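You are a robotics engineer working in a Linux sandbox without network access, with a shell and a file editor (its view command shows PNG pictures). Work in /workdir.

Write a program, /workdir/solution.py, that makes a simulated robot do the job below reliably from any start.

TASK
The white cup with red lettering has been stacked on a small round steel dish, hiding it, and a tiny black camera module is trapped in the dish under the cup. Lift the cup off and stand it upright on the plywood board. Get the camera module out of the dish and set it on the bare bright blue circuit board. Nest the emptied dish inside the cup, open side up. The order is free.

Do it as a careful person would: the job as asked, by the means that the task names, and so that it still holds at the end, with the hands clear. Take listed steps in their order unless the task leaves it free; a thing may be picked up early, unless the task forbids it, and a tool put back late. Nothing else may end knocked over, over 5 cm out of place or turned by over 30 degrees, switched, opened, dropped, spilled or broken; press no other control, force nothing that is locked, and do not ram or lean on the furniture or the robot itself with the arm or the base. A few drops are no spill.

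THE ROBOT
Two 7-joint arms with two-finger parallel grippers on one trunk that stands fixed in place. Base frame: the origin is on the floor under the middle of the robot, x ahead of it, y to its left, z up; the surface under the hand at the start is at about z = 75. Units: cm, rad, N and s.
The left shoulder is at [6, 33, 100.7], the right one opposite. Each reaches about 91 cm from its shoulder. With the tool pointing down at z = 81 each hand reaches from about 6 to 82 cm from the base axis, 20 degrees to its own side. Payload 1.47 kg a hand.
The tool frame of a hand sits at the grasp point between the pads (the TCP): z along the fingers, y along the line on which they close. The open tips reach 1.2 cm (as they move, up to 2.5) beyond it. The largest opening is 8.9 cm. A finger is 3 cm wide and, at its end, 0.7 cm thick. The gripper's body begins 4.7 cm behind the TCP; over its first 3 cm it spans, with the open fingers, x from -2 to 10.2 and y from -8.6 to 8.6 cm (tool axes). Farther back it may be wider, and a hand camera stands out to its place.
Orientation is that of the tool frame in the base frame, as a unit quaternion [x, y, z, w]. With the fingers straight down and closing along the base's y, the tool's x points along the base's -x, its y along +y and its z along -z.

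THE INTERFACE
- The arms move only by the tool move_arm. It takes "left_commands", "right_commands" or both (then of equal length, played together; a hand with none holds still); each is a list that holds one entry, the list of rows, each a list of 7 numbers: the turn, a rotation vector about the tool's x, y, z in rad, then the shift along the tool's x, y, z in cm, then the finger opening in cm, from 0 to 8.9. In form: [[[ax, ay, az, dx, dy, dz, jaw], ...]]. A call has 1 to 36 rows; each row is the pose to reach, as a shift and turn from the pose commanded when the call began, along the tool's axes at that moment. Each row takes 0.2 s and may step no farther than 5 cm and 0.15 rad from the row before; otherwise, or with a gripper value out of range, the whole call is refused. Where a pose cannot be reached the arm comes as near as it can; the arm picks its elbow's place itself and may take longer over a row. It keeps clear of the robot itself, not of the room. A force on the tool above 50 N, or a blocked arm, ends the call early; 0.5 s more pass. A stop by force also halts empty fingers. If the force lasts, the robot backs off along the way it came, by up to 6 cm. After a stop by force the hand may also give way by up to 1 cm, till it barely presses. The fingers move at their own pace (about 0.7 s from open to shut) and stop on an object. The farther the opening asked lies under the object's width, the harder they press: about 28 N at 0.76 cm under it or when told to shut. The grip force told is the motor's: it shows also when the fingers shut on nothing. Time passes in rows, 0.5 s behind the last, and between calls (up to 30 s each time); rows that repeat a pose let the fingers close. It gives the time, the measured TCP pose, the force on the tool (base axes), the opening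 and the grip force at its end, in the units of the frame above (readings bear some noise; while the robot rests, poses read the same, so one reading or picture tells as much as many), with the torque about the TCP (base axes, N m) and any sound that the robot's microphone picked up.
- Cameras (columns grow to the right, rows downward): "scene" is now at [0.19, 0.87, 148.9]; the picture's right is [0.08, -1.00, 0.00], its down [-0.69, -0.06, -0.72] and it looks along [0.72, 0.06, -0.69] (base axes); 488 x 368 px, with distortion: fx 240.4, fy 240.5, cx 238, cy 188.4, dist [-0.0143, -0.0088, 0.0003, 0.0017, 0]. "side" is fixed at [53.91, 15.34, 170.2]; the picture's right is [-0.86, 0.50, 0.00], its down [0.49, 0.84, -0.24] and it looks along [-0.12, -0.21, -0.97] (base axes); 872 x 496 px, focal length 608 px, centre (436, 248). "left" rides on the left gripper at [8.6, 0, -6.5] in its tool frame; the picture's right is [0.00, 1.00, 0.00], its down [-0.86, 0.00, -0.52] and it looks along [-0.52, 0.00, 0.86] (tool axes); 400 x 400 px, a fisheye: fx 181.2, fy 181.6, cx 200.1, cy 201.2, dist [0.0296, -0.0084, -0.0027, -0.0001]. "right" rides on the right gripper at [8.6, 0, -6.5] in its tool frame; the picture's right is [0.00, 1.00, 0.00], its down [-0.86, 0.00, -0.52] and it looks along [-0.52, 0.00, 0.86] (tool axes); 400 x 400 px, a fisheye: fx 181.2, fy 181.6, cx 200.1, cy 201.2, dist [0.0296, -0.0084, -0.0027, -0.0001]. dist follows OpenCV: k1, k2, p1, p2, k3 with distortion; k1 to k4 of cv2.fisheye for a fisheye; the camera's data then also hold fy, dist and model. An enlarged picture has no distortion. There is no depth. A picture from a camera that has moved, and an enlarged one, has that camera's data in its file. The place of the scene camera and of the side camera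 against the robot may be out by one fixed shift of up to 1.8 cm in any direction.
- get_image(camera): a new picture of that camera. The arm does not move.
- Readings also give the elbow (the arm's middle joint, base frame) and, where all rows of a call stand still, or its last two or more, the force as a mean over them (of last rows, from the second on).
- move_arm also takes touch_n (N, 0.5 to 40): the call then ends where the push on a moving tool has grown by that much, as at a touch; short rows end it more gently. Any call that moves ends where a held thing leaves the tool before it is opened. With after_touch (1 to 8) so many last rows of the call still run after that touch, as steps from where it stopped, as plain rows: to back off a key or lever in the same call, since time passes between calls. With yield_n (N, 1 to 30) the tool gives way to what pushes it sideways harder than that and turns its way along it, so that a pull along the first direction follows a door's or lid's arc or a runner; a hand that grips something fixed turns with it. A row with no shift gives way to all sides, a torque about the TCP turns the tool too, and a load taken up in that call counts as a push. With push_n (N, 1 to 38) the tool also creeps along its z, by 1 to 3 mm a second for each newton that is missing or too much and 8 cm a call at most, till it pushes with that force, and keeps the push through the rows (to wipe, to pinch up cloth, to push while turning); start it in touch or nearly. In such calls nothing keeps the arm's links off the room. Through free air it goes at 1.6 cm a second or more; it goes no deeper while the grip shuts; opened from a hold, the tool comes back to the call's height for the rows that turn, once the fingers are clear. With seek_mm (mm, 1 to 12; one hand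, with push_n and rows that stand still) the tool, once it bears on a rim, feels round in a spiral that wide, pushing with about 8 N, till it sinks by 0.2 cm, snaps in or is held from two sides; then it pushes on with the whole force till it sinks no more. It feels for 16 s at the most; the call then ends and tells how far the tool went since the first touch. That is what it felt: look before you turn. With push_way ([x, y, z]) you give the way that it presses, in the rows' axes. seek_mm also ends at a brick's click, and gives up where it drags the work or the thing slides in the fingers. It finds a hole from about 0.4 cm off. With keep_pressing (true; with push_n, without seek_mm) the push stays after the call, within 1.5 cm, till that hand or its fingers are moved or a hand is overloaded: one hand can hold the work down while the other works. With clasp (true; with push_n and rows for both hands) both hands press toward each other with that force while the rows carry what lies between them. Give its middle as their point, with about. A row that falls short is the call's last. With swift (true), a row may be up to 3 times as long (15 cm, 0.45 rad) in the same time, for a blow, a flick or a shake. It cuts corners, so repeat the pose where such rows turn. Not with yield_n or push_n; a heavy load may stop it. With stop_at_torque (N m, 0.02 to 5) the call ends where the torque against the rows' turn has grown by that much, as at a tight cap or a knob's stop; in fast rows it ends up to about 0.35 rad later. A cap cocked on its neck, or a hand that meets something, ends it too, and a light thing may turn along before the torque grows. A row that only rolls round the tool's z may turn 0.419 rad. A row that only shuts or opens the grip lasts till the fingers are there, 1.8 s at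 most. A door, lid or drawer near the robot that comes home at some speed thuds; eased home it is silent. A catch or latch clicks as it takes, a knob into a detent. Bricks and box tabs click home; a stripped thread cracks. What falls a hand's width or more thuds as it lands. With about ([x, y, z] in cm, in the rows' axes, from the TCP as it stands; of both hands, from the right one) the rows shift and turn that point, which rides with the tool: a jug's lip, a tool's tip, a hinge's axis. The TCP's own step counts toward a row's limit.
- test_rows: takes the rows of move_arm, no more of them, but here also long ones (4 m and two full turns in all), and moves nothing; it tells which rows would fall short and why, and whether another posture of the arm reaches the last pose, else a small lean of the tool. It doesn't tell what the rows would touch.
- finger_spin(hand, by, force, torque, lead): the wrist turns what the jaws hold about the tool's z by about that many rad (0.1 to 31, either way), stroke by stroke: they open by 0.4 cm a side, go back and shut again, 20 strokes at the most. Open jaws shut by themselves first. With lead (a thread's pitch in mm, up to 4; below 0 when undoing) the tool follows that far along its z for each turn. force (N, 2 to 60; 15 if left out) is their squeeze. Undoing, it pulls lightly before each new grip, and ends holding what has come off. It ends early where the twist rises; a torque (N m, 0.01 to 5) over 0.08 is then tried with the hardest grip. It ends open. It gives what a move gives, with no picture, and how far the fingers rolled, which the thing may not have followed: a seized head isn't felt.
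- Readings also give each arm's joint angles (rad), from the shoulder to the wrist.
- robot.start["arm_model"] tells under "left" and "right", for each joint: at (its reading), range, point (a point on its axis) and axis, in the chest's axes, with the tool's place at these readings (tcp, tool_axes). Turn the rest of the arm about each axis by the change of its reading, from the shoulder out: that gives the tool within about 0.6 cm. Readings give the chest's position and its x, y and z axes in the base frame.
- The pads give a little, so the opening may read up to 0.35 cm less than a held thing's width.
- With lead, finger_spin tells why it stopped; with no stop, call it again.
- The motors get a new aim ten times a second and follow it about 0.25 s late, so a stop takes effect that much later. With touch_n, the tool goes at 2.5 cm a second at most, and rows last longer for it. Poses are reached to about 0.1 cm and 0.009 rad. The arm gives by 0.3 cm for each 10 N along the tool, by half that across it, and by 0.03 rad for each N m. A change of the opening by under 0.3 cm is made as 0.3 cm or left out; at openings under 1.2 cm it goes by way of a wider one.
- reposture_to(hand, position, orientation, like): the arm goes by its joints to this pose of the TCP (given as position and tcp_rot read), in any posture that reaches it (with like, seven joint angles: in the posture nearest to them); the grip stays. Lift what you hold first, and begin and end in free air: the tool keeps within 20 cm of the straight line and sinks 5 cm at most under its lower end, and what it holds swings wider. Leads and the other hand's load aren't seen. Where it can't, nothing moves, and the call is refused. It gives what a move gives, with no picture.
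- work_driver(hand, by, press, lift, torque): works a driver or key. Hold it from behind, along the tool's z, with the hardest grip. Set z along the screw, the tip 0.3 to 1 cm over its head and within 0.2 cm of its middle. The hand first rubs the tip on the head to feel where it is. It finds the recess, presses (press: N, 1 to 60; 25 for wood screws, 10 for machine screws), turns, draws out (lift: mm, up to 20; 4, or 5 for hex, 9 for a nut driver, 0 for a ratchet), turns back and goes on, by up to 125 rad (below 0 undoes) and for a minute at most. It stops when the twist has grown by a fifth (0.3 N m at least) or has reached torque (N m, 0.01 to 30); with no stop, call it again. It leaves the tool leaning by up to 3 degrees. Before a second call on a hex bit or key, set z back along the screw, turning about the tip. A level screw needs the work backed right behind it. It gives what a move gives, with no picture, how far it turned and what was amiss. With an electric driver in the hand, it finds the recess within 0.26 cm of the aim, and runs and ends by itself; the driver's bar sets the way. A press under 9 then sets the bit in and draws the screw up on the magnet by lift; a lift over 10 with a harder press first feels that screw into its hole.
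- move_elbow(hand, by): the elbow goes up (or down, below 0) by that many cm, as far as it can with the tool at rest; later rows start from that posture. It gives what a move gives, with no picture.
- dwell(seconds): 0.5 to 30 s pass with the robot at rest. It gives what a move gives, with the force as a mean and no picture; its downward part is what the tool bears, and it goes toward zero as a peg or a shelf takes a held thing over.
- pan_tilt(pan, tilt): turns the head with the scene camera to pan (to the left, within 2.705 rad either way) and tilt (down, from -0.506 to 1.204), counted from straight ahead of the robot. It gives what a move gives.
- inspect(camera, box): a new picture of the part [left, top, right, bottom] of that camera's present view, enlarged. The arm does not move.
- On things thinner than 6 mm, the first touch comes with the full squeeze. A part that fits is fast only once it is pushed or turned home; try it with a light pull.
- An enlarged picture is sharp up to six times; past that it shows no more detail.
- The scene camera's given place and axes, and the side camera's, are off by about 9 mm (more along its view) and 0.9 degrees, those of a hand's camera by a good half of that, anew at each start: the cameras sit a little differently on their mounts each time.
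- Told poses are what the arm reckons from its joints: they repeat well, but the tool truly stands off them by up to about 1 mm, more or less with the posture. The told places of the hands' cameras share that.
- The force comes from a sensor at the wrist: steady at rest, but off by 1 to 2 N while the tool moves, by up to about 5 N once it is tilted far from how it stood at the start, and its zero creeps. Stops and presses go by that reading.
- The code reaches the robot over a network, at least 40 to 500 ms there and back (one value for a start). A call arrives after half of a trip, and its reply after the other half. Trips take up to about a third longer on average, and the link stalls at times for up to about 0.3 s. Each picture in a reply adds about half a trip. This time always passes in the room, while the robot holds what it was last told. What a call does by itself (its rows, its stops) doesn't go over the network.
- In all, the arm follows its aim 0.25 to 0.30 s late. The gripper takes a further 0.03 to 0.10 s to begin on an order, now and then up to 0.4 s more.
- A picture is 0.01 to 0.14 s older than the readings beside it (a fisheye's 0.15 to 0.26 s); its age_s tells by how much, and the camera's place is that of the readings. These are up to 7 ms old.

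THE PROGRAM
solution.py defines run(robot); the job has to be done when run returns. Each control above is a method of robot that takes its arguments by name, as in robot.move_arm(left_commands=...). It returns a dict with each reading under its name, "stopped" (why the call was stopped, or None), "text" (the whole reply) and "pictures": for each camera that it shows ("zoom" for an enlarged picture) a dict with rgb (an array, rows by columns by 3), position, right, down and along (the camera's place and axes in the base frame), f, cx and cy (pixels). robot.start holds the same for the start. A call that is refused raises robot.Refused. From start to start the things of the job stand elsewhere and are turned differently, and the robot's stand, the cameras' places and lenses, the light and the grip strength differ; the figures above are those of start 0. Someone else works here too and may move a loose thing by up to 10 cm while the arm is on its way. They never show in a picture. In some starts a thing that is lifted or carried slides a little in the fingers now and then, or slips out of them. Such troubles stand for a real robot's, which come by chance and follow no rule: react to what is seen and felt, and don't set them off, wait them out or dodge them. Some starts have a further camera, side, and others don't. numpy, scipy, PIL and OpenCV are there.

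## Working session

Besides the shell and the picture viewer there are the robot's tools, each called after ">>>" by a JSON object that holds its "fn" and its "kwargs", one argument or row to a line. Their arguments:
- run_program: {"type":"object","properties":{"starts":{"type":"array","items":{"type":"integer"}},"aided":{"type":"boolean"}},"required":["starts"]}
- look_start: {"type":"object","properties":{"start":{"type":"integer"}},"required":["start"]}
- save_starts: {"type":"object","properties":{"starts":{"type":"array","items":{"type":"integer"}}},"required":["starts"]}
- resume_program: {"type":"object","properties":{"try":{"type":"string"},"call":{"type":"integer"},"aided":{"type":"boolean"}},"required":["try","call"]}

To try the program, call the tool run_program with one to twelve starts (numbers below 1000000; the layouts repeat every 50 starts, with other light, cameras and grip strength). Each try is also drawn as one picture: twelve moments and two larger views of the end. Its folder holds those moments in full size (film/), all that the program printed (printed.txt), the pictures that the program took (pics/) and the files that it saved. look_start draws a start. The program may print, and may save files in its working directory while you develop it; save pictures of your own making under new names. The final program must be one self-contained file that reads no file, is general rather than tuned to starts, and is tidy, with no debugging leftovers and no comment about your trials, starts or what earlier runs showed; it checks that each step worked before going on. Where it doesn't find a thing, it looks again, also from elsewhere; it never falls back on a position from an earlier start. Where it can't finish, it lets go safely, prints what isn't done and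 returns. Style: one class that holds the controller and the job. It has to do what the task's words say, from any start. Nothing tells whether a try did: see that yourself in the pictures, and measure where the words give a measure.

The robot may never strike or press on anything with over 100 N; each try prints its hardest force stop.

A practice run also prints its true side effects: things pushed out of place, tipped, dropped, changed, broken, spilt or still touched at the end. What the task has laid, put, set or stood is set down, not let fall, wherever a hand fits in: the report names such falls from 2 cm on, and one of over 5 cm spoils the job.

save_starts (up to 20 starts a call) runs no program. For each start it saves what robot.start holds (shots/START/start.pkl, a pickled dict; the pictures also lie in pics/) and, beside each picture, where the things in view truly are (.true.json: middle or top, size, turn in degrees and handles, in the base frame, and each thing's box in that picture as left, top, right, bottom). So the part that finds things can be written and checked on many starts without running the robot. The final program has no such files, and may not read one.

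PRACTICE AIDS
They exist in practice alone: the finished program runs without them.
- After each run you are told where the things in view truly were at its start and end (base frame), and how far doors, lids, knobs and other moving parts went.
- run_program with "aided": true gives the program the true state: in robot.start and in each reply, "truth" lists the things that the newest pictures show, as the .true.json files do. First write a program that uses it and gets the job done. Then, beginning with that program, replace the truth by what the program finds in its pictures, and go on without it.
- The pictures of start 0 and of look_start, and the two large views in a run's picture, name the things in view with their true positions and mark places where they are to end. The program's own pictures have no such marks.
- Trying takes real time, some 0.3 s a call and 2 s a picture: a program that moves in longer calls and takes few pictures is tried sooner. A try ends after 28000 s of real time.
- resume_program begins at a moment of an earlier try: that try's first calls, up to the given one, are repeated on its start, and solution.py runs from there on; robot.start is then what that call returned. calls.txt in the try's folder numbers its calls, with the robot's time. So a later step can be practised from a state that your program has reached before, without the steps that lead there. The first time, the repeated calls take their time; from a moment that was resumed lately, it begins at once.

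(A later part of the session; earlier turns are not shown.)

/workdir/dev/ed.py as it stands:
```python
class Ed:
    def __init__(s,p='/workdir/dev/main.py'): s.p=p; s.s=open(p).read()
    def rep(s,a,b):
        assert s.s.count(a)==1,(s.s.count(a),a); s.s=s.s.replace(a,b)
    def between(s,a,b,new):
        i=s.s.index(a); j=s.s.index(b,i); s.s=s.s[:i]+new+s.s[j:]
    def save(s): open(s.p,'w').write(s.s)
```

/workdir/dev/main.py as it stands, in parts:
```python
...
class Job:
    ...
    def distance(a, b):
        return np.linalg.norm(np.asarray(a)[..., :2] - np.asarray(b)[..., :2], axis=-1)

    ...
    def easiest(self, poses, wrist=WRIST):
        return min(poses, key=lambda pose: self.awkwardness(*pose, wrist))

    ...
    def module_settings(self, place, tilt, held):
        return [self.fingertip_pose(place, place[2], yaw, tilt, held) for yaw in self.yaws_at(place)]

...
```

>>> {"fn": "run_program", "kwargs": {
  "starts": [1219,1223,1236,1246,1221,1232],
  "aided": true
}}

```text
start 1219: the program ran to its end; ended at 531 s after 331 calls; force stops 0; side effects: none; picture: runs/031_start1219/film.png
truly, at the start (base frame, cm): white tool cup middle [46.8, -12.0, 81.7], turned 90.0 degrees; plywood work board middle [43.0, 8.3, 75.4], turned -66.0 degrees; blue main board middle [49.4, -24.9, 75.1], turned 148.0 degrees; black board brush middle [55.5, 11.5, 75.8], turned 87.0 degrees; steel tweezers middle [34.7, -39.0, 75.4], turned 90.0 degrees; tweezers leg middle [35.3, -40.0, 75.4], turned to -0.0 degrees (shut 0.0, open 5.0)
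truly, at the end (base frame, cm): white tool cup middle [43.1, 8.1, 81.2], turned 110.0 degrees; plywood work board middle [43.0, 8.3, 75.4], turned -66.0 degrees; camera module middle [49.1, -25.4, 75.6], turned 97.0 degrees; blue main board middle [49.4, -24.9, 75.1], turned 148.0 degrees; steel parts dish middle [46.8, -12.0, 75.7], turned 90.0 degrees; tweezers leg middle [35.3, -40.0, 75.4], turned to -0.0 degrees (shut 0.0, open 5.0); steel tweezers middle [34.7, -39.0, 75.4], turned 90.0 degrees; pale phone mid-frame middle [59.0, -28.0, 75.3], turned 95.0 degrees; white adaptor box middle [56.5, -55.0, 78.0], turned 86.0 degrees; small white cable box middle [71.5, -44.5, 76.5], turned 162.0 degrees; red glue box middle [67.5, 46.0, 81.0], turned 95.0 degrees; red screwdriver middle [57.5, 27.5, 75.6], turned 160.0 degrees; iron stand middle [78.4, -10.2, 79.2], turned 90.0 degrees; red main switch middle [83.3, -48.7, 81.8], turned to 12.0 degrees (shut -12.0, open 12.0)
truly, parts that move: tweezers leg turns from 0 (shut) to 5 (open) degrees: -0 at the start, -0 to -0 on the way, -0 at the end; red main switch turns from -12 (shut) to 12 (open) degrees: 12 at the start, 12 to 12 on the way, 12 at the end; right socket switch turns from -12 (shut) to 12 (open) degrees: -12 at the start, -12 to -12 on the way, -12 at the end
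NOTE grasp lens true 0 [46.8, -12.0, 75.8] d=0.11 tilts 0.00 0.00
Trouble the camera module is not in the fingers
NOTE grasp back true 155 [62.0, -19.3, 75.5] d=0.16 tilts 1.05 -0.45
NOTE grasp back true 180 [58.0, -14.8, 75.4] d=0.08 tilts 1.05 -0.45
NOTE grasp lens true 0 [59.2, -14.4, 75.4] d=0.12 tilts 0.00 0.00
NOTE result True 6 [49.3, -25.4, 75.6] 237.5
NOTE grasp lens true 6 [49.3, -25.4, 75.6] d=0.08 tilts 0.50 0.50
Trouble the camera module is not in the fingers
NOTE grasp back true 180 [66.0, 0.1, 75.4] d=0.13 tilts 0.00 0.00
Trouble: the camera module is not in the fingers.
NOTE grasp side true 90 [59.4, -6.2, 75.6] d=0.16 tilts 0.00 0.95
NOTE grasp lens true 0 [59.4, -12.4, 75.4] d=0.10 tilts 0.00 0.00
NOTE result True 6 [49.1, -25.5, 75.6] 405.0
NOTE grasp lens true 6 [49.1, -25.5, 75.6] d=0.05 tilts 0.50 0.50
Trouble the camera module is not in the fingers
NOTE grasp lens true 0 [53.2, -20.0, 75.4] d=0.15 tilts 0.00 0.00
Trouble: the fingers missed the camera module.
NOTE grasp lens true 0 [54.0, -20.7, 75.4] d=0.16 tilts 0.30 0.30
Trouble: the fingers missed the camera module.
NOTE grasp lens true 0 [54.2, -21.0, 75.4] d=0.07 tilts 0.35 0.35
NOTE result True 6 [49.1, -25.4, 75.6] 529.2

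start 1223: the program ran to its end; ended at 423 s after 215 calls; force stops 0; side effects: none; picture: runs/031_start1223/film.png
truly, at the start (base frame, cm): white tool cup middle [46.8, -17.0, 81.7], turned 90.0 degrees; plywood work board middle [47.0, 10.0, 75.4], turned 90.0 degrees; blue main board middle [59.1, -14.4, 75.1], turned -140.0 degrees; black board brush middle [55.5, 6.5, 75.8], turned 87.0 degrees
truly, at the end (base frame, cm): white tool cup middle [47.1, 10.1, 81.2], turned 116.0 degrees; plywood work board middle [47.0, 10.0, 75.4], turned 90.0 degrees; camera module middle [59.5, -15.0, 75.6], turned 109.0 degrees; blue main board middle [59.2, -14.4, 75.1], turned -140.0 degrees; steel parts dish middle [46.8, -17.0, 75.7], turned 90.0 degrees; pale phone mid-frame middle [59.0, -33.0, 75.3], turned 95.0 degrees; iron stand middle [78.3, -15.3, 79.2], turned 90.0 degrees; solder reel middle [64.0, 2.5, 76.3], turned 90.0 degrees; tip sponge middle [83.9, -15.3, 76.0]; black board brush middle [55.5, 6.5, 75.8], turned 87.0 degrees; tweezers leg middle [35.3, -45.0, 75.4], turned to -0.0 degrees (shut 0.0, open 5.0); steel tweezers middle [34.7, -44.0, 75.4], turned 90.0 degrees; small white cable box middle [71.5, -49.5, 76.5], turned 162.0 degrees; black antenna board middle [85.9, -6.9, 75.1], turned 93.0 degrees; phone battery middle [77.6, 5.6, 75.4], turned 88.0 degrees; red glue box middle [67.5, 41.0, 81.0], turned 95.0 degrees
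truly, parts that move: tweezers leg turns from 0 (shut) to 5 (open) degrees: -0 at the start, -0 to -0 on the way, -0 at the end; phone louder key slides from 0 (shut) to 1 (open) mm: -0 at the start, -0 to -0 on the way, -0 at the end; red main switch turns from -12 (shut) to 12 (open) degrees: 12 at the start, 12 to 12 on the way, 12 at the end; right socket switch turns from -12 (shut) to 12 (open) degrees: -12 at the start, -12 to -12 on the way, -12 at the end; left socket switch turns from -12 (shut) to 12 (open) degrees: -12 at the start, -12 to -12 on the way, -12 at the end
NOTE grasp lens true 0 [46.8, -17.0, 75.8] d=0.14 tilts 0.00 0.00
Trouble the camera module is not in the fingers
NOTE grasp lens true 0 [46.0, -8.8, 75.4] d=0.14 tilts 0.00 0.00
NOTE result True 7 [59.4, -15.0, 75.6] 174.8
NOTE grasp lens true 7 [59.4, -15.0, 75.6] d=0.18 tilts 0.50 0.50
Trouble the camera module is not in the fingers
NOTE grasp back true 180 [58.2, -24.8, 75.4] d=0.17 tilts 1.05 -0.45
NOTE grasp lens true 0 [63.0, -46.1, 75.4] d=0.13 tilts 0.00 0.00
NOTE result True 0 [59.5, -14.8, 75.5] 323.5
NOTE grasp lens true 0 [59.5, -14.8, 75.5] d=0.12 tilts 0.60 0.60
Trouble the camera module is not in the fingers
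NOTE grasp lens true 0 [50.8, -6.7, 75.4] d=0.15 tilts 0.00 0.00
NOTE result True 7 [59.5, -15.0, 75.6] 419.6

start 1236: the program ran to its end; ended at 511 s after 337 calls; force stops 0; side effects: none; picture: runs/031_start1236/film.png
truly, at the start (base frame, cm): white tool cup middle [41.8, -7.0, 81.7], turned 90.0 degrees; plywood work board middle [42.0, 20.0, 75.4], turned 90.0 degrees; blue main board middle [40.3, -18.6, 75.1], turned -53.0 degrees; black board brush middle [50.5, 16.5, 75.8], turned 87.0 degrees; solder reel middle [59.0, 12.5, 76.3], turned 90.0 degrees; tweezers leg middle [30.3, -35.0, 75.4], turned to -0.0 degrees (shut 0.0, open 5.0); steel tweezers middle [29.7, -34.0, 75.4], turned 90.0 degrees; pale phone mid-frame middle [54.0, -23.0, 75.3], turned 95.0 degrees
truly, at the end (base frame, cm): white tool cup middle [42.9, 20.4, 81.2], turned 120.0 degrees; plywood work board middle [42.0, 20.0, 75.4], turned 90.0 degrees; camera module middle [41.0, -18.2, 75.5], turned -56.0 degrees; blue main board middle [40.6, -18.6, 75.1], turned -54.0 degrees; steel parts dish middle [41.8, -7.0, 75.7], turned 90.0 degrees; pale phone mid-frame middle [54.0, -23.0, 75.3], turned 95.0 degrees; solder reel middle [59.0, 12.5, 76.3], turned 90.0 degrees; tweezers leg middle [30.3, -35.0, 75.4], turned to -0.0 degrees (shut 0.0, open 5.0); steel tweezers middle [29.7, -34.0, 75.4], turned 90.0 degrees; iron stand middle [73.3, -5.3, 79.2], turned 90.0 degrees; black board brush middle [50.5, 16.5, 75.8], turned 87.0 degrees; white adaptor box middle [51.5, -50.0, 78.0], turned 86.0 degrees; tip sponge middle [78.9, -5.3, 76.0]; small white cable box middle [66.5, -39.5, 76.5], turned 162.0 degrees; phone battery middle [72.6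, 15.6, 75.4], turned 87.0 degrees
truly, parts that move: tweezers leg turns from 0 (shut) to 5 (open) degrees: -0 at the start, -0 to -0 on the way, -0 at the end; red main switch turns from -12 (shut) to 12 (open) degrees: 12 at the start, 12 to 12 on the way, 12 at the end; phone quieter key slides from 0 (shut) to 1 (open) mm: -0 at the start, -0 to -0 on the way, -0 at the end; phone power key slides from 0 (shut) to 1 (open) mm: -0 at the start, -0 to -0 on the way, -0 at the end
NOTE grasp lens true 0 [41.8, -7.0, 75.8] d=0.09 tilts 0.00 0.00
Trouble the camera module is not in the fingers
NOTE grasp back true 180 [36.6, -4.6, 75.4] d=0.15 tilts 1.05 -0.45
NOTE grasp side true 90 [51.4, -1.6, 75.6] d=0.06 tilts 0.00 0.00
NOTE grasp side true 90 [51.5, -1.6, 75.6] d=0.04 tilts 0.95 0.00
NOTE grasp lens true 0 [51.7, -1.7, 75.4] d=0.07 tilts 0.00 0.00
NOTE result True 0 [40.7, -18.2, 75.5] 250.1
NOTE grasp lens true 0 [40.7, -18.2, 75.5] d=0.04 tilts 0.60 0.60
Trouble the camera module is not in the fingers
NOTE grasp back true 180 [53.3, -7.3, 75.4] d=0.03 tilts 1.05 -0.45
NOTE grasp side true 90 [53.4, -7.1, 75.6] d=0.12 tilts 0.95 0.00
NOTE grasp lens true 0 [53.7, -7.2, 75.4] d=0.06 tilts 0.00 0.00
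NOTE result True 0 [40.9, -18.2, 75.5] 394.6
NOTE grasp lens true 0 [40.9, -18.2, 75.5] d=0.08 tilts 0.60 0.60
Trouble the camera module is not in the fingers
NOTE grasp side true 90 [38.0, -13.6, 75.6] d=0.10 tilts 0.00 0.95
NOTE grasp lens true 0 [52.8, -7.3, 75.4] d=0.10 tilts 0.00 0.00
NOTE result True 0 [41.0, -18.2, 75.5] 510.2

start 1246: the program ran to its end; ended at 599 s after 305 calls; force stops 0; side effects: none; picture: runs/031_start1246/film.png
truly, at the start (base frame, cm): white tool cup middle [51.8, -7.0, 81.7], turned 90.0 degrees; plywood work board middle [45.7, 13.7, 75.4], turned 83.0 degrees; blue main board middle [60.4, 1.0, 75.1], turned 173.0 degrees; black board brush middle [60.5, 16.5, 75.8], turned 87.0 degrees; steel tweezers middle [39.7, -34.0, 75.4], turned 90.0 degrees; tweezers leg middle [40.3, -35.0, 75.4], turned to -0.0 degrees (shut 0.0, open 5.0)
truly, at the end (base frame, cm): white tool cup middle [45.7, 13.5, 81.2], turned 110.0 degrees; plywood work board middle [45.7, 13.7, 75.4], turned 83.0 degrees; camera module middle [60.2, 0.7, 75.5], turned 59.0 degrees; blue main board middle [60.4, 1.0, 75.1], turned 174.0 degrees; steel parts dish middle [51.8, -7.0, 75.7], turned 90.0 degrees; solder reel middle [69.0, 12.5, 76.3], turned 90.0 degrees; black board brush middle [60.5, 16.5, 75.8], turned 87.0 degrees; red screwdriver middle [62.5, 32.5, 75.6], turned 160.0 degrees; dark phone mid-frame middle [74.0, 29.5, 75.3], turned 82.0 degrees; phone battery middle [82.6, 15.6, 75.4], turned 88.0 degrees; small green sensor board middle [82.2, 21.2, 75.7], turned 100.0 degrees; opened white phone middle [82.8, 18.4, 75.3], turned 86.0 degrees; iron stand middle [83.3, -5.3, 79.2], turned 90.0 degrees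; steel tweezers middle [39.7, -34.0, 75.4], turned 90.0 degrees; tweezers leg middle [40.3, -35.0, 75.4], turned to -0.0 degrees (shut 0.0, open 5.0); brass wool middle [83.9, -5.3, 76.4], turned 90.0 degrees
truly, parts that move: tweezers leg turns from 0 (shut) to 5 (open) degrees: -0 at the start, -0 to -0 on the way, -0 at the end; red main switch turns from -12 (shut) to 12 (open) degrees: 12 at the start, 12 to 12 on the way, 12 at the end
NOTE grasp lens true 0 [51.8, -7.0, 75.8] d=0.18 tilts 0.00 0.00
Trouble the camera module is not in the fingers
NOTE grasp lens true 0 [48.0, -18.1, 75.4] d=0.19 tilts 0.00 0.00
Trouble: the camera module is not in the fingers.
NOTE grasp lens true 0 [52.5, -11.5, 75.4] d=0.15 tilts 0.00 0.00
NOTE result True 6 [60.4, 0.5, 75.6] 220.0
NOTE grasp lens true 6 [60.4, 0.5, 75.6] d=0.20 tilts 0.45 0.45
Trouble the camera module is not in the fingers
NOTE grasp back true 90 [47.5, -4.2, 75.6] d=0.37 tilts 1.05 -0.45
NOTE grasp side true 90 [49.3, -19.7, 75.6] d=0.05 tilts 0.00 0.95
NOTE grasp lens true 0 [52.4, -19.4, 75.4] d=0.07 tilts 0.00 0.00
Trouble: the camera module is not in the fingers.
NOTE grasp lens true 0 [61.7, -8.1, 75.4] d=0.17 tilts 0.00 0.00
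NOTE result True 6 [60.6, 0.6, 75.6] 449.9
NOTE grasp lens true 6 [60.6, 0.6, 75.6] d=0.11 tilts 0.55 0.55
Trouble the camera module is not in the fingers
NOTE grasp side true 90 [48.3, -14.5, 75.6] d=0.16 tilts 0.00 0.95
NOTE grasp lens true 0 [45.5, -17.1, 75.4] d=0.04 tilts 0.00 0.00
NOTE result True 0 [60.2, 0.7, 75.5] 595.8

start 1221: the program ran to its end; ended at 298 s after 200 calls; force stops 0; side effects: none; picture: runs/031_start1221/film.png
truly, at the start (base frame, cm): white tool cup middle [46.8, -7.0, 81.7], turned 90.0 degrees; plywood work board middle [31.3, 15.1, 75.4], turned -100.0 degrees; blue main board middle [62.9, 1.9, 75.1], turned -173.0 degrees; black board brush middle [55.5, 16.5, 75.8], turned 87.0 degrees; red screwdriver middle [57.5, 32.5, 75.6], turned 160.0 degrees; solder reel middle [64.0, 12.5, 76.3], turned 90.0 degrees; tweezers leg middle [35.3, -35.0, 75.4], turned to -0.0 degrees (shut 0.0, open 5.0); steel tweezers middle [34.7, -34.0, 75.4], turned 90.0 degrees; pale phone mid-frame middle [59.0, -23.0, 75.3], turned 95.0 degrees; dark phone mid-frame middle [69.0, 29.5, 75.3], turned 82.0 degrees
truly, at the end (base frame, cm): white tool cup middle [31.3, 15.2, 81.2], turned 119.0 degrees; plywood work board middle [31.3, 15.1, 75.4], turned -100.0 degrees; camera module middle [63.2, 1.0, 75.6], turned -145.0 degrees; blue main board middle [63.1, 1.6, 75.1], turned -173.0 degrees; steel parts dish middle [46.7, -7.1, 75.7], turned 91.0 degrees; solder reel middle [64.0, 12.5, 76.3], turned 90.0 degrees; black board brush middle [55.5, 16.5, 75.8], turned 87.0 degrees; phone battery middle [77.6, 15.6, 75.4], turned 88.0 degrees; small green sensor board middle [77.2, 21.2, 75.7], turned 100.0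 degrees; opened white phone middle [77.8, 18.4, 75.3], turned 86.0 degrees; iron stand middle [78.3, -5.3, 79.2], turned 90.0 degrees; dark phone mid-frame middle [69.0, 29.5, 75.3], turned 82.0 degrees; red screwdriver middle [57.5, 32.5, 75.6], turned 160.0 degrees; black antenna board middle [85.9, 3.1, 75.1], turned 93.0 degrees; tip sponge middle [83.9, -5.3, 76.0]; tweezers leg middle [35.3, -35.0, 75.4], turned to -0.0 degrees (shut 0.0, open 5.0)
truly, parts that move: tweezers leg turns from 0 (shut) to 5 (open) degrees: -0 at the start, -0 to -0 on the way, -0 at the end; red main switch turns from -12 (shut) to 12 (open) degrees: 12 at the start, 12 to 12 on the way, 12 at the end
NOTE grasp lens true 0 [46.8, -7.0, 75.8] d=0.24 tilts 0.00 0.00
Trouble the camera module is not in the fingers
NOTE grasp lens true 0 [58.9, 1.7, 75.4] d=0.18 tilts 0.00 0.00
NOTE result True 0 [62.9, 1.3, 75.5] 139.7
NOTE grasp lens true 0 [62.9, 1.3, 75.5] d=0.08 tilts 0.55 0.55
Trouble the camera module is not in the fingers
NOTE grasp lens true 0 [52.2, -4.6, 75.4] d=0.25 tilts 0.00 0.00
NOTE result True 0 [62.7, 1.1, 75.5] 213.2
NOTE grasp lens true 0 [62.7, 1.1, 75.5] d=0.16 tilts 0.50 0.50
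Trouble the camera module is not in the fingers
NOTE grasp lens true 0 [48.2, -3.3, 75.4] d=0.27 tilts 0.35 0.35
NOTE result True 6 [63.2, 1.0, 75.6] 297.0

start 1232: the program ran to its end; ended at 757 s after 384 calls; force stops 0; side effects: none; picture: runs/031_start1232/film.png
truly, at the start (base frame, cm): white tool cup middle [41.8, -12.0, 81.7], turned 90.0 degrees; plywood work board middle [30.8, 4.6, 75.4], turned 180.0 degrees; blue main board middle [57.5, -12.0, 75.1], turned -179.0 degrees; black board brush middle [50.5, 11.5, 75.8], turned 87.0 degrees; solder reel middle [59.0, 7.5, 76.3], turned 90.0 degrees; red screwdriver middle [52.5, 27.5, 75.6], turned 160.0 degrees; dark phone mid-frame middle [64.0, 24.5, 75.3], turned 82.0 degrees
truly, at the end (base frame, cm): white tool cup middle [30.8, 4.5, 81.2], turned 115.0 degrees; plywood work board middle [30.8, 4.6, 75.4], turned 180.0 degrees; camera module middle [57.5, -12.7, 75.6], turned 157.0 degrees; blue main board middle [57.4, -12.1, 75.1], turned -180.0 degrees; steel parts dish middle [41.8, -12.0, 75.7], turned 89.0 degrees; pale phone mid-frame middle [54.0, -28.0, 75.3], turned 95.0 degrees; iron stand middle [73.3, -10.3, 79.2], turned 90.0 degrees; brass wool middle [73.9, -10.3, 76.4], turned 90.0 degrees; tip sponge middle [78.9, -10.3, 76.0]; small white cable box middle [66.5, -44.5, 76.5], turned 162.0 degrees; solder reel middle [59.0, 7.5, 76.3], turned 90.0 degrees; tweezers leg middle [30.3, -40.0, 75.4], turned to -0.0 degrees (shut 0.0, open 5.0); steel tweezers middle [29.7, -39.0, 75.4], turned 90.0 degrees; black antenna board middle [80.9, -1.9, 75.1], turned 93.0 degrees; red glue box middle [62.5, 46.0, 81.0], turned 95.0 degrees; black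 board brush middle [50.5, 11.5, 75.8], turned 87.0 degrees
truly, parts that move: tweezers leg turns from 0 (shut) to 5 (open) degrees: -0 at the start, -0 to -0 on the way, -0 at the end; phone power key slides from 0 (shut) to 1 (open) mm: -0 at the start, -0 to -0 on the way, -0 at the end; red main switch turns from -12 (shut) to 12 (open) degrees: 12 at the start, 12 to 12 on the way, 12 at the end
NOTE grasp lens true 0 [41.8, -12.0, 75.8] d=0.17 tilts 0.00 0.00
Trouble the camera module is not in the fingers
NOTE grasp side true 90 [51.1, -15.4, 75.6] d=0.18 tilts 0.00 0.95
Trouble: the fingers missed the camera module.
NOTE grasp side true 90 [51.5, -9.6, 75.6] d=0.09 tilts 0.95 0.00
NOTE grasp lens true 0 [42.7, -21.6, 75.4] d=0.10 tilts 0.00 0.00
NOTE result True 6 [57.6, -12.5, 75.6] 250.9
NOTE grasp lens true 6 [57.6, -12.5, 75.6] d=0.12 tilts 0.65 0.65
Trouble the camera module is not in the fingers
NOTE grasp back true 180 [50.7, -13.8, 75.4] d=0.17 tilts 1.05 -0.45
NOTE grasp side true 90 [41.6, -23.0, 75.6] d=0.21 tilts 0.00 0.00
NOTE grasp side true 90 [41.7, -23.2, 75.6] d=0.09 tilts 0.00 0.00
NOTE grasp side true 90 [41.8, -23.3, 75.6] d=0.08 tilts 0.00 0.00
NOTE grasp side true 90 [41.9, -23.3, 75.6] d=0.14 tilts 0.00 0.00
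NOTE grasp side true 90 [41.9, -23.4, 75.6] d=0.11 tilts 0.00 0.95
NOTE grasp lens true 0 [42.0, -23.1, 75.4] d=0.17 tilts 0.00 0.00
NOTE result True 6 [57.6, -12.5, 75.6] 606.1
NOTE grasp lens true 6 [57.6, -12.5, 75.6] d=0.22 tilts 0.50 0.50
Trouble the camera module is not in the fingers
NOTE grasp side true 90 [45.4, -25.0, 75.6] d=0.13 tilts 0.00 0.95
NOTE grasp lens true 0 [42.5, -24.8, 75.4] d=0.11 tilts 0.00 0.00
NOTE result True 7 [57.5, -12.7, 75.6] 754.0
```

```bash
cd /workdir; python - <<'EOF'
import sys; sys.path.insert(0,'dev')
from ed import Ed
e=Ed()
e.rep('''                    + 0.1 * self.distance(xy, near))''','''                    + 0.1 * self.distance(xy, near) + max(0, abs(xy[1]) - 28))''')
e.rep('''        """A bare spot of the table near a point, where the hand has the room and the reach to tilt."""''','''        """A bare spot in front of the robot and near a point, where the hand has the room and the reach to tilt."""''')
e.rep('''self.easiest(self.module_settings(place, tilt, held), np.pi)''','''self.easiest(self.module_settings(place, tilt, held), np.pi + 1.2 * bool(rolls))''')
e.save()
EOF
cat dev/main.py dev/dbg.py dev/x4.py > solution.py; python -c "import solution"
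```

```text
(no output)
```

>>> {"fn": "run_program", "kwargs": {
  "starts": [1219,1223,1235,1243,1221,1232],
  "aided": true
}}

```text
start 1219: the program ran to its end; ended at 431 s after 266 calls; force stops 0; side effects: none; picture: runs/032_start1219/film.png
truly, at the start (base frame, cm): white tool cup middle [46.8, -12.0, 81.7], turned 90.0 degrees; plywood work board middle [43.0, 8.3, 75.4], turned -66.0 degrees; blue main board middle [49.4, -24.9, 75.1], turned 148.0 degrees; black board brush middle [55.5, 11.5, 75.8], turned 87.0 degrees; steel tweezers middle [34.7, -39.0, 75.4], turned 90.0 degrees; tweezers leg middle [35.3, -40.0, 75.4], turned to -0.0 degrees (shut 0.0, open 5.0)
truly, at the end (base frame, cm): white tool cup middle [43.0, 8.2, 81.2], turned 111.0 degrees; plywood work board middle [42.9, 8.3, 75.4], turned -67.0 degrees; blue main board middle [49.4, -24.9, 75.1], turned 148.0 degrees; steel parts dish middle [42.4, 8.0, 77.0], turned 9.0 degrees; black board brush middle [55.6, 13.2, 75.8], turned 86.0 degrees; solder reel middle [64.0, 7.5, 76.3], turned 90.0 degrees; red screwdriver middle [57.5, 27.5, 75.6], turned 160.0 degrees; pale phone mid-frame middle [59.0, -28.0, 75.3], turned 95.0 degrees; iron stand middle [78.3, -10.3, 79.2], turned 90.0 degrees; dark phone mid-frame middle [69.0, 24.5, 75.3], turned 82.0 degrees; phone battery middle [77.6, 10.6, 75.4], turned 88.0 degrees; red glue box middle [67.5, 46.0, 81.0], turned 95.0 degrees; small green sensor board middle [77.2, 16.2, 75.7], turned 100.0 degrees; opened white phone middle [77.8, 13.4, 75.3], turned 86.0 degrees; tweezers leg middle [35.3, -40.0, 75.4], turned to -0.0 degrees (shut 0.0, open 5.0); steel tweezers middle [34.7, -39.0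, 75.4], turned 90.0 degrees
truly, parts that move: tweezers leg turns from 0 (shut) to 5 (open) degrees: -0 at the start, -0 to -0 on the way, -0 at the end; red main switch turns from -12 (shut) to 12 (open) degrees: 12 at the start, 12 to 12 on the way, 12 at the end
NOTE dish False 0 [46.8, -12.0, 75.7] d=0.03 to cup 20.4 cup [43.0, 8.1, 81.2]
NOTE dish False 0 [46.7, -12.0, 75.7] d=0.08 to cup 20.5 cup [43.0, 8.1, 81.2]
NOTE dish False 0 [47.0, -0.6, 76.6] d=0.16 to cup 9.6 cup [43.0, 8.1, 81.2]
NOTE dish False 0 [34.9, -5.3, 75.7] d=0.15 to cup 15.8 cup [43.0, 8.1, 81.2]
NOTE dish False 18 [52.5, 1.2, 76.5] d=0.12 to cup 11.8 cup [43.0, 8.2, 81.2]
Trouble the fingers missed the dish
NOTE dish False 20 [52.4, 0.9, 76.5] d=0.13 to cup 11.9 cup [43.0, 8.2, 81.2]
Trouble the fingers missed the dish
NOTE dish False 18 [52.6, 1.4, 76.5] d=0.12 to cup 11.8 cup [43.0, 8.2, 81.2]
Trouble the fingers missed the dish
NOTE dish False 0 [54.2, 3.4, 75.7] d=0.10 to cup 12.2 cup [42.9, 8.2, 81.2]
NOTE dish False 0 [44.1, -1.6, 76.6] d=0.17 to cup 9.8 cup [42.9, 8.2, 81.2]
NOTE end True

start 1223: the program ran to its end; ended at 989 s after 620 calls; force stops 0; side effects: parts dish tipped; parts dish is still touched; picture: runs/032_start1223/film.png
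truly, at the start (base frame, cm): white tool cup middle [46.8, -17.0, 81.7], turned 90.0 degrees; plywood work board middle [47.0, 10.0, 75.4], turned 90.0 degrees; blue main board middle [59.1, -14.4, 75.1], turned -140.0 degrees; black board brush middle [55.5, 6.5, 75.8], turned 87.0 degrees
truly, at the end (base frame, cm): white tool cup middle [46.9, 16.1, 81.2], turned 115.0 degrees; plywood work board middle [47.0, 10.0, 75.4], turned 90.0 degrees; camera module middle [59.5, -14.8, 75.6], turned 109.0 degrees; blue main board middle [59.1, -14.4, 75.1], turned -140.0 degrees; small green sensor board middle [77.2, 11.2, 75.7], turned 100.0 degrees; phone battery middle [77.6, 5.6, 75.4], turned 88.0 degrees; opened white phone middle [77.8, 8.4, 75.3], turned 86.0 degrees; solder reel middle [64.0, 2.5, 76.3], turned 90.0 degrees; dark phone mid-frame middle [69.0, 19.5, 75.3], turned 82.0 degrees; black board brush middle [54.2, 6.7, 75.8], turned 80.0 degrees; red screwdriver middle [57.5, 22.5, 75.6], turned 160.0 degrees; flux tin middle [80.1, 25.2, 76.7], turned 90.0 degrees; black antenna board middle [85.9, -6.9, 75.1], turned 93.0 degrees; iron stand middle [78.3, -15.3, 79.2], turned 90.0 degrees; green screwdriver middle [92.1, 1.1, 75.6], turned 90.0 degrees; brass wool middle [78.9, -15.3, 76.4], turned 90.0 degrees
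truly, parts that move: tweezers leg turns from 0 (shut) to 5 (open) degrees: -0 at the start, -0 to -0 on the way, -0 at the end; phone louder key slides from 0 (shut) to 1 (open) mm: -0 at the start, -0 to -0 on the way, -0 at the end; red main switch turns from -12 (shut) to 12 (open) degrees: 12 at the start, 12 to 12 on the way, 12 at the end; right socket switch turns from -12 (shut) to 12 (open) degrees: -12 at the start, -12 to -12 on the way, -12 at the end; far board screw turns from 0 (shut) to 360 (open) degrees: 0 at the start, 0 to 0 on the way, 0 at the end
NOTE dish False 0 [46.8, -17.0, 75.7] d=0.03 to cup 27.1 cup [47.1, 10.1, 81.2]
NOTE dish False 12 [54.2, 0.1, 76.2] d=0.04 to cup 12.2 cup [47.1, 10.1, 81.2]
Trouble the dish is nowhere to be seen
Trouble the dish is nowhere to be seen
Trouble the dish is nowhere to be seen
Trouble the dish is nowhere to be seen
Trouble the dish is nowhere to be seen
Trouble the dish is nowhere to be seen
Trouble the dish is nowhere to be seen
Trouble: the dish is nowhere within the fingers' reach.
NOTE end False

start 1235: the program ran to its end; ended at 495 s after 331 calls; force stops 0; side effects: none; picture: runs/032_start1235/film.png
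truly, at the start (base frame, cm): white tool cup middle [46.8, -7.0, 81.7], turned 90.0 degrees; plywood work board middle [37.2, 15.5, 75.4], turned -67.0 degrees; blue main board middle [62.1, -3.3, 75.1], turned -116.0 degrees; black board brush middle [55.5, 16.5, 75.8], turned 87.0 degrees; solder reel middle [64.0, 12.5, 76.3], turned 90.0 degrees; red screwdriver middle [57.5, 32.5, 75.6], turned 160.0 degrees; tweezers leg middle [35.3, -35.0, 75.4], turned to -0.0 degrees (shut 0.0, open 5.0); steel tweezers middle [34.7, -34.0, 75.4], turned 90.0 degrees; pale phone mid-frame middle [59.0, -23.0, 75.3], turned 95.0 degrees; dark phone mid-frame middle [69.0, 29.5, 75.3], turned 82.0 degrees
truly, at the end (base frame, cm): white tool cup middle [36.8, 23.4, 81.2], turned 150.0 degrees; plywood work board middle [37.2, 15.8, 75.4], turned -67.0 degrees; blue main board middle [62.2, -3.4, 75.1], turned -116.0 degrees; steel parts dish middle [36.2, 23.3, 77.0], turned 75.0 degrees; black board brush middle [55.9, 16.5, 75.8], turned 90.0 degrees; red screwdriver middle [57.5, 32.5, 75.6], turned 160.0 degrees; tweezers leg middle [35.3, -35.0, 75.4], turned to -0.0 degrees (shut 0.0, open 5.0); steel tweezers middle [34.7, -34.0, 75.4], turned 90.0 degrees; white adaptor box middle [56.5, -50.0, 78.0], turned 86.0 degrees; solder reel middle [64.0, 12.5, 76.3], turned 90.0 degrees; dark phone mid-frame middle [69.0, 29.5, 75.3], turned 82.0 degrees; red glue box middle [67.5, 51.0, 81.0], turned 95.0 degrees; pale phone mid-frame middle [59.0, -23.0, 75.3], turned 95.0 degrees; red tool kit box middle [69.0, 50.2, 77.1], turned 84.0 degrees
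truly, parts that move: tweezers leg turns from 0 (shut) to 5 (open) degrees: -0 at the start, -0 to -0 on the way, -0 at the end; red main switch turns from -12 (shut) to 12 (open) degrees: 12 at the start, 12 to 12 on the way, 12 at the end
NOTE dish False 0 [46.8, -7.0, 75.7] d=0.04 to cup 24.6 cup [37.2, 15.6, 81.2]
NOTE dish False 0 [39.8, 8.4, 76.6] d=0.09 to cup 7.7 cup [37.2, 15.6, 81.2]
NOTE dish False 0 [39.0, 3.6, 76.6] d=0.08 to cup 12.3 cup [37.1, 15.8, 81.2]
NOTE dish True 17 [34.7, 5.8, 76.4] d=0.50 to cup 10.8 cup [37.1, 15.8, 81.2]
Trouble the fingers missed the dish
NOTE dish False 0 [32.0, 5.2, 75.7] d=0.05 to cup 11.8 cup [37.0, 15.9, 81.2]
NOTE dish False 0 [43.5, 5.6, 76.6] d=0.04 to cup 12.2 cup [37.0, 15.9, 81.2]
NOTE dish True 180 [42.8, 10.8, 76.6] d=0.07 to cup 7.7 cup [37.0, 15.9, 81.2]
NOTE dish False 0 [52.0, 9.8, 75.7] d=0.13 to cup 16.6 cup [36.8, 16.4, 81.2]
NOTE dish False 0 [37.5, 6.7, 76.6] d=0.12 to cup 9.7 cup [36.8, 16.4, 81.2]
NOTE end True

start 1243: the program ran to its end; ended at 912 s after 725 calls; force stops 0; side effects: parts dish tipped; picture: runs/032_start1243/film.png
truly, at the start (base frame, cm): white tool cup middle [51.8, -17.0, 81.7], turned 90.0 degrees; plywood work board middle [38.1, 10.1, 75.4], turned -93.0 degrees; blue main board middle [49.8, -4.1, 75.1], turned -172.0 degrees; black board brush middle [60.5, 6.5, 75.8], turned 87.0 degrees; solder reel middle [69.0, 2.5, 76.3], turned 90.0 degrees
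truly, at the end (base frame, cm): white tool cup middle [38.4, 17.4, 81.2], turned -174.0 degrees; plywood work board middle [38.1, 10.1, 75.4], turned -93.0 degrees; blue main board middle [49.8, -4.1, 75.1], turned -172.0 degrees; phone battery middle [82.6, 5.6, 75.4], turned 87.0 degrees; solder reel middle [69.0, 2.5, 76.3], turned 90.0 degrees; small green sensor board middle [82.2, 11.1, 75.7], turned 100.0 degrees; opened white phone middle [82.8, 8.4, 75.3], turned 86.0 degrees; dark phone mid-frame middle [74.0, 19.5, 75.3], turned 82.0 degrees; black board brush middle [60.5, 6.5, 75.8], turned 87.0 degrees; iron stand middle [83.3, -15.3, 79.2], turned 90.0 degrees; black antenna board middle [90.9, -6.9, 75.1], turned 93.0 degrees; brass wool middle [83.9, -15.3, 76.4], turned 90.0 degrees; green screwdriver middle [97.1, 1.1, 75.6], turned 90.0 degrees; tip sponge middle [88.9, -15.3, 76.0]; red screwdriver middle [62.5, 22.5, 75.6], turned 160.0 degrees; flux tin middle [85.1, 25.1, 76.7], turned 90.0 degrees
truly, parts that move: tweezers leg turns from 0 (shut) to 5 (open) degrees: -0 at the start, -0 to -0 on the way, -0 at the end; red main switch turns from -12 (shut) to 12 (open) degrees: 12 at the start, 12 to 12 on the way, 12 at the end
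NOTE dish False 0 [51.8, -17.0, 75.7] d=0.04 to cup 30.4 cup [38.0, 10.2, 81.2]
Trouble the dish is nowhere to be seen
Trouble the dish is nowhere to be seen
Trouble the dish is nowhere to be seen
Trouble the dish is nowhere to be seen
Trouble the dish is nowhere to be seen
Trouble the dish is nowhere to be seen
Trouble the dish is nowhere to be seen
Trouble the dish is nowhere to be seen
Trouble: the dish is nowhere within the fingers' reach.
NOTE end False

start 1221: the program ran to its end; ended at 785 s after 717 calls; force stops 0; side effects: none; picture: runs/032_start1221/film.png
truly, at the start (base frame, cm): white tool cup middle [46.8, -7.0, 81.7], turned 90.0 degrees; plywood work board middle [31.3, 15.1, 75.4], turned -100.0 degrees; blue main board middle [62.9, 1.9, 75.1], turned -173.0 degrees; black board brush middle [55.5, 16.5, 75.8], turned 87.0 degrees; red screwdriver middle [57.5, 32.5, 75.6], turned 160.0 degrees; solder reel middle [64.0, 12.5, 76.3], turned 90.0 degrees; tweezers leg middle [35.3, -35.0, 75.4], turned to -0.0 degrees (shut 0.0, open 5.0); steel tweezers middle [34.7, -34.0, 75.4], turned 90.0 degrees; pale phone mid-frame middle [59.0, -23.0, 75.3], turned 95.0 degrees; dark phone mid-frame middle [69.0, 29.5, 75.3], turned 82.0 degrees
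truly, at the end (base frame, cm): white tool cup middle [32.3, 22.5, 81.2], turned 137.0 degrees; plywood work board middle [31.3, 15.1, 75.4], turned -100.0 degrees; camera module middle [63.0, 1.5, 75.5], turned 106.0 degrees; blue main board middle [62.9, 1.8, 75.1], turned -173.0 degrees; small green sensor board middle [77.2, 21.2, 75.7], turned 100.0 degrees; opened white phone middle [77.8, 18.4, 75.3], turned 86.0 degrees; dark phone mid-frame middle [69.0, 29.5, 75.3], turned 82.0 degrees; phone battery middle [77.6, 15.6, 75.4], turned 88.0 degrees; solder reel middle [64.0, 12.5, 76.3], turned 90.0 degrees; flux tin middle [80.1, 35.2, 76.7], turned 90.0 degrees; red screwdriver middle [57.5, 32.5, 75.6], turned 160.0 degrees; black board brush middle [55.5, 16.5, 75.8], turned 87.0 degrees; soldering iron middle [97.9, 25.8, 76.4], turned -94.0 degrees; black antenna board middle [85.9, 3.1, 75.1], turned 93.0 degrees; green screwdriver middle [92.1, 11.1, 75.6], turned 90.0 degrees; small cable plug middle [89.1, 43.3, 79.0], turned -42.0 degrees
truly, parts that move: tweezers leg turns from 0 (shut) to 5 (open) degrees: -0 at the start, -0 to -0 on the way, -0 at the end; red main switch turns from -12 (shut) to 12 (open) degrees: 12 at the start, 12 to 12 on the way, 12 at the end; far board screw turns from 0 (shut) to 360 (open) degrees: 0 at the start, 0 to 0 on the way, 0 at the end
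NOTE dish False 0 [46.8, -7.0, 75.7] d=0.17 to cup 27.0 cup [31.2, 15.1, 81.2]
Trouble the dish is nowhere to be seen
Trouble the dish is nowhere to be seen
Trouble the dish is nowhere to be seen
Trouble the dish is nowhere to be seen
Trouble the dish is nowhere to be seen
Trouble the dish is nowhere to be seen
Trouble the dish is nowhere to be seen
Trouble the dish is nowhere to be seen
Trouble: the dish is nowhere within the fingers' reach.
NOTE end False

start 1232: the program ran to its end; ended at 1048 s after 678 calls; force stops 0; side effects: parts dish tipped; picture: runs/032_start1232/film.png
truly, at the start (base frame, cm): white tool cup middle [41.8, -12.0, 81.7], turned 90.0 degrees; plywood work board middle [30.8, 4.6, 75.4], turned 180.0 degrees; blue main board middle [57.5, -12.0, 75.1], turned -179.0 degrees; black board brush middle [50.5, 11.5, 75.8], turned 87.0 degrees; solder reel middle [59.0, 7.5, 76.3], turned 90.0 degrees; red screwdriver middle [52.5, 27.5, 75.6], turned 160.0 degrees; dark phone mid-frame middle [64.0, 24.5, 75.3], turned 82.0 degrees
truly, at the end (base frame, cm): white tool cup middle [23.3, 4.6, 81.2], turned 154.0 degrees; plywood work board middle [30.8, 4.6, 75.4], turned 180.0 degrees; blue main board middle [57.5, -12.0, 75.1], turned -179.0 degrees; phone battery middle [72.6, 10.6, 75.4], turned 88.0 degrees; solder reel middle [59.0, 7.5, 76.3], turned 90.0 degrees; opened white phone middle [72.8, 13.4, 75.3], turned 86.0 degrees; small green sensor board middle [72.2, 16.2, 75.7], turned 100.0 degrees; iron stand middle [73.3, -10.3, 79.2], turned 90.0 degrees; black antenna board middle [80.9, -1.9, 75.1], turned 93.0 degrees; brass wool middle [73.9, -10.3, 76.4], turned 90.0 degrees; dark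 phone mid-frame middle [64.0, 24.5, 75.3], turned 82.0 degrees; black board brush middle [50.5, 11.5, 75.8], turned 87.0 degrees; green screwdriver middle [87.1, 6.1, 75.6], turned 90.0 degrees; tip sponge middle [78.9, -10.3, 76.0]; red screwdriver middle [52.5, 27.5, 75.6], turned 160.0 degrees; flux tin middle [75.1, 30.2, 76.7], turned 90.0 degrees
truly, parts that move: tweezers leg turns from 0 (shut) to 5 (open) degrees: -0 at the start, -0 to -0 on the way, -0 at the end; phone power key slides from 0 (shut) to 1 (open) mm: -0 at the start, -0 to -0 on the way, -0 at the end; far board screw turns from 0 (shut) to 360 (open) degrees: 0 at the start, 0 to 0 on the way, 0 at the end; near board screw turns from 0 (shut) to 360 (open) degrees: 0 at the start, 0 to 0 on the way, 0 at the end; red main switch turns from -12 (shut) to 12 (open) degrees: 12 at the start, 12 to 12 on the way, 12 at the end; phone louder key slides from 0 (shut) to 1 (open) mm: -0 at the start, -0 to -0 on the way, -0 at the end; phone quieter key slides from 0 (shut) to 1 (open) mm: -0 at the start, -0 to -0 on the way, -0 at the end; right socket switch turns from -12 (shut) to 12 (open) degrees: -12 at the start, -12 to -12 on the way, -12 at the end
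NOTE dish False 0 [41.8, -12.0, 75.7] d=0.02 to cup 19.9 cup [30.7, 4.6, 81.2]
NOTE dish False 0 [40.2, 3.4, 76.6] d=0.08 to cup 9.8 cup [30.5, 4.6, 81.2]
Trouble the dish is nowhere to be seen
Trouble the dish is nowhere to be seen
Trouble the dish is nowhere to be seen
Trouble the dish is nowhere to be seen
Trouble the dish is nowhere to be seen
Trouble the dish is nowhere to be seen
Trouble the dish is nowhere to be seen
Trouble: the dish is nowhere within the fingers' reach.
NOTE end False
```

```bash
cd /workdir; for r in 1223 1243 1221 1232; do echo == $r; grep "truth steel parts dish" runs/032_start$r/log.txt | tail -4; grep "dish" runs/032_start$r/log.txt | grep "SPOT\|CIRCLE" | sed -n '4,16p' | cut -c1-110; done; ls runs/032_start1223/film | head -20
```

```text
== 1223
      truth steel parts dish [52.9, 0.7, 91.3] -> [45.2, -5.4, 91.5] 32 -114.0
      truth steel parts dish [45.2, -5.4, 91.5] -> [45.2, -5.4, 87.5] 33 -114.0
      truth steel parts dish [45.2, -5.4, 87.5] -> [15.6, -4.1, 15.7] 57 10.0
      truth steel parts dish [15.6, -4.1, 15.7] -> [17.4, -0.7, 6.7] 39 -4.0
   SPOT job/locate/sight dish 0.98 [54.33  0.13 77.3   0.  ] #35
   SPOT job/locate/sight dish 0.36 [48.19  9.69 76.4   0.  ] #39
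   SPOT job/locate/sight dish 0.56 [48.42  9.54 77.3   0.  ] #40
   SPOT job/locate/sight dish 0.29 [50.54 16.38 76.4   0.  ] #42
   SPOT job/locate/sight dish 0.42 [45.8   9.65 77.3   0.  ] #43
   SPOT job/locate/sight dish 0.48 [ 22.93 -11.57  75.2    0.  ] #45
   SPOT job/locate/sight dish 0.27 [ 62.19 -17.72  75.2    0.  ] #47
   SPOT job/locate/sight dish 0.45 [ 24.22 -34.11  77.3    0.  ] #48
   SPOT job/locate/sight dish 0.55 [45.65 10.03 77.3   0.  ] #50
   SPOT job/locate/sight dish 0.46 [47.09 11.6  77.3   0.  ] #52
   SPOT job/locate/sight dish 0.34 [68.38 15.49 75.2   0.  ] #54
   SPOT job/locate/sight dish 0.48 [68.38 15.64 75.2   0.  ] #55
   SPOT job/locate/sight dish 0.33 [ 38.32 -11.82  75.2    0.  ] #57
== 1243
      truth steel parts dish [51.9, -17.1, 75.8] -> [51.7, -17.1, 91.6] 21 88.0
      truth steel parts dish [51.7, -17.1, 91.6] -> [41.2, -1.9, 91.8] 22 112.0
      truth steel parts dish [41.2, -1.9, 91.8] -> [41.2, -1.9, 87.8] 22 112.0
      truth steel parts dish [41.2, -1.9, 87.8] -> [19.7, -3.2, 5.3] 180 57.0
   SPOT job/locate/sight dish 0.39 [39.11  9.83 76.4   0.  ] #35
   SPOT job/locate/sight dish 0.52 [38.9  10.41 75.2   0.  ] #37
   SPOT job/locate/sight dish 0.40 [39.15  9.62 77.3   0.  ] #39
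   SPOT job/locate/sight dish 0.38 [24.35 -3.   77.3   0.  ] #41
   SPOT job/locate/sight dish 0.40 [25.06 -5.24 76.4   0.  ] #43
   SPOT job/locate/sight dish 0.47 [ 28.65 -12.54  76.4    0.  ] #45
   SPOT job/locate/sight dish 0.46 [ 24.08 -15.84  77.3    0.  ] #47
   SPOT job/locate/sight dish 0.38 [37.16  9.46 77.3   0.  ] #49
   SPOT job/locate/sight dish 0.56 [38.31 11.6  77.3   0.  ] #51
   SPOT job/locate/sight dish 0.21 [58.6  44.54 77.3   0.  ] #53
   SPOT job/locate/sight dish 0.57 [38.61 10.18 75.2   0.  ] #54
   SPOT job/locate/sight dish 0.37 [55.15 -2.32 76.4   0.  ] #56
   SPOT job/locate/sight dish 0.49 [ 77.45 -13.83  76.4    0.  ] #58
== 1221
      truth steel parts dish [46.6, -7.0, 91.5] -> [40.7, 7.1, 91.8] 21 96.0
      truth steel parts dish [40.7, 7.1, 91.8] -> [40.7, 7.1, 87.7] 21 96.0
      truth steel parts dish [40.7, 7.1, 87.7] -> [26.0, -7.8, 2.9] 74 82.0
      truth steel parts dish [26.0, -7.8, 2.9] -> [33.2, -6.5, 0.7] 0 76.0
   SPOT job/locate/sight dish 0.51 [32.13 14.93 75.2   0.  ] #35
   SPOT job/locate/sight dish 0.60 [33.08 14.93 77.3   0.  ] #37
   SPOT job/locate/sight dish 0.37 [32.32 15.14 75.2   0.  ] #39
   SPOT job/locate/sight dish 0.35 [22.84 11.59 75.2   0.  ] #41
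   SPOT job/locate/sight dish 0.52 [22.98 -4.46 75.2   0.  ] #42
   SPOT job/locate/sight dish 0.52 [32.75 14.56 77.3   0.  ] #44
   SPOT job/locate/sight dish 0.40 [23.07 -2.75 75.2   0.  ] #46
   SPOT job/locate/sight dish 0.45 [23.07 -2.48 75.2   0.  ] #48
   SPOT job/locate/sight dish 0.45 [23.07 22.97 75.2   0.  ] #50
   SPOT job/locate/sight dish 0.33 [68.38 25.41 75.2   0.  ] #52
   SPOT job/locate/sight dish 0.31 [38.47 -1.62 75.2   0.  ] #53
   SPOT job/locate/sight dish 0.46 [ 59.03 -26.05  76.4    0.  ] #54
   SPOT job/locate/sight dish 0.49 [76.01 -2.47 75.2   0.  ] #56
== 1232
      truth steel parts dish [40.3, 3.4, 76.7] -> [40.3, 3.5, 91.7] 22 93.0
      truth steel parts dish [40.3, 3.5, 91.7] -> [39.9, -3.5, 91.8] 22 -166.0
      truth steel parts dish [39.9, -3.5, 91.8] -> [39.9, -3.5, 87.7] 22 -166.0
      truth steel parts dish [39.9, -3.5, 87.7] -> [16.0, -8.6, 5.3] 180 -49.0
   SPOT job/locate/sight dish 0.97 [40.19  3.37 77.3   0.  ] #35
   SPOT job/locate/sight dish 0.50 [31.86  3.96 77.3   0.  ] #39
   SPOT job/locate/sight dish 0.65 [32.23  4.39 77.3   0.  ] #41
   SPOT job/locate/sight dish 0.43 [32.06  4.89 77.3   0.  ] #43
   SPOT job/locate/sight dish 0.37 [15.95 -7.29 77.3   0.  ] #45
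   SPOT job/locate/sight dish 0.42 [31.77  4.28 76.4   0.  ] #47
   SPOT job/locate/sight dish 0.54 [31.77  4.32 76.4   0.  ] #49
   SPOT job/locate/sight dish 0.48 [ 22.92 -16.56  75.2    0.  ] #51
   SPOT job/locate/sight dish 0.30 [18.03 -4.64 75.2   0.  ] #53
   SPOT job/locate/sight dish 0.30 [17.89 22.68 75.2   0.  ] #54
   SPOT job/locate/sight dish 0.44 [71.26 14.77 77.3   0.  ] #55
   SPOT job/locate/sight dish 0.55 [71.12 10.47 77.3   0.  ] #57
   SPOT job/locate/sight dish 0.52 [ 68.1  -10.23  77.3    0.  ] #59
00_0s.png
01_40s.png
02_77s.png
03_117s.png
04_166s.png
05_235s.png
06_358s.png
07_498s.png
08_648s.png
09_760s.png
10_891s.png
11_989s.png
```

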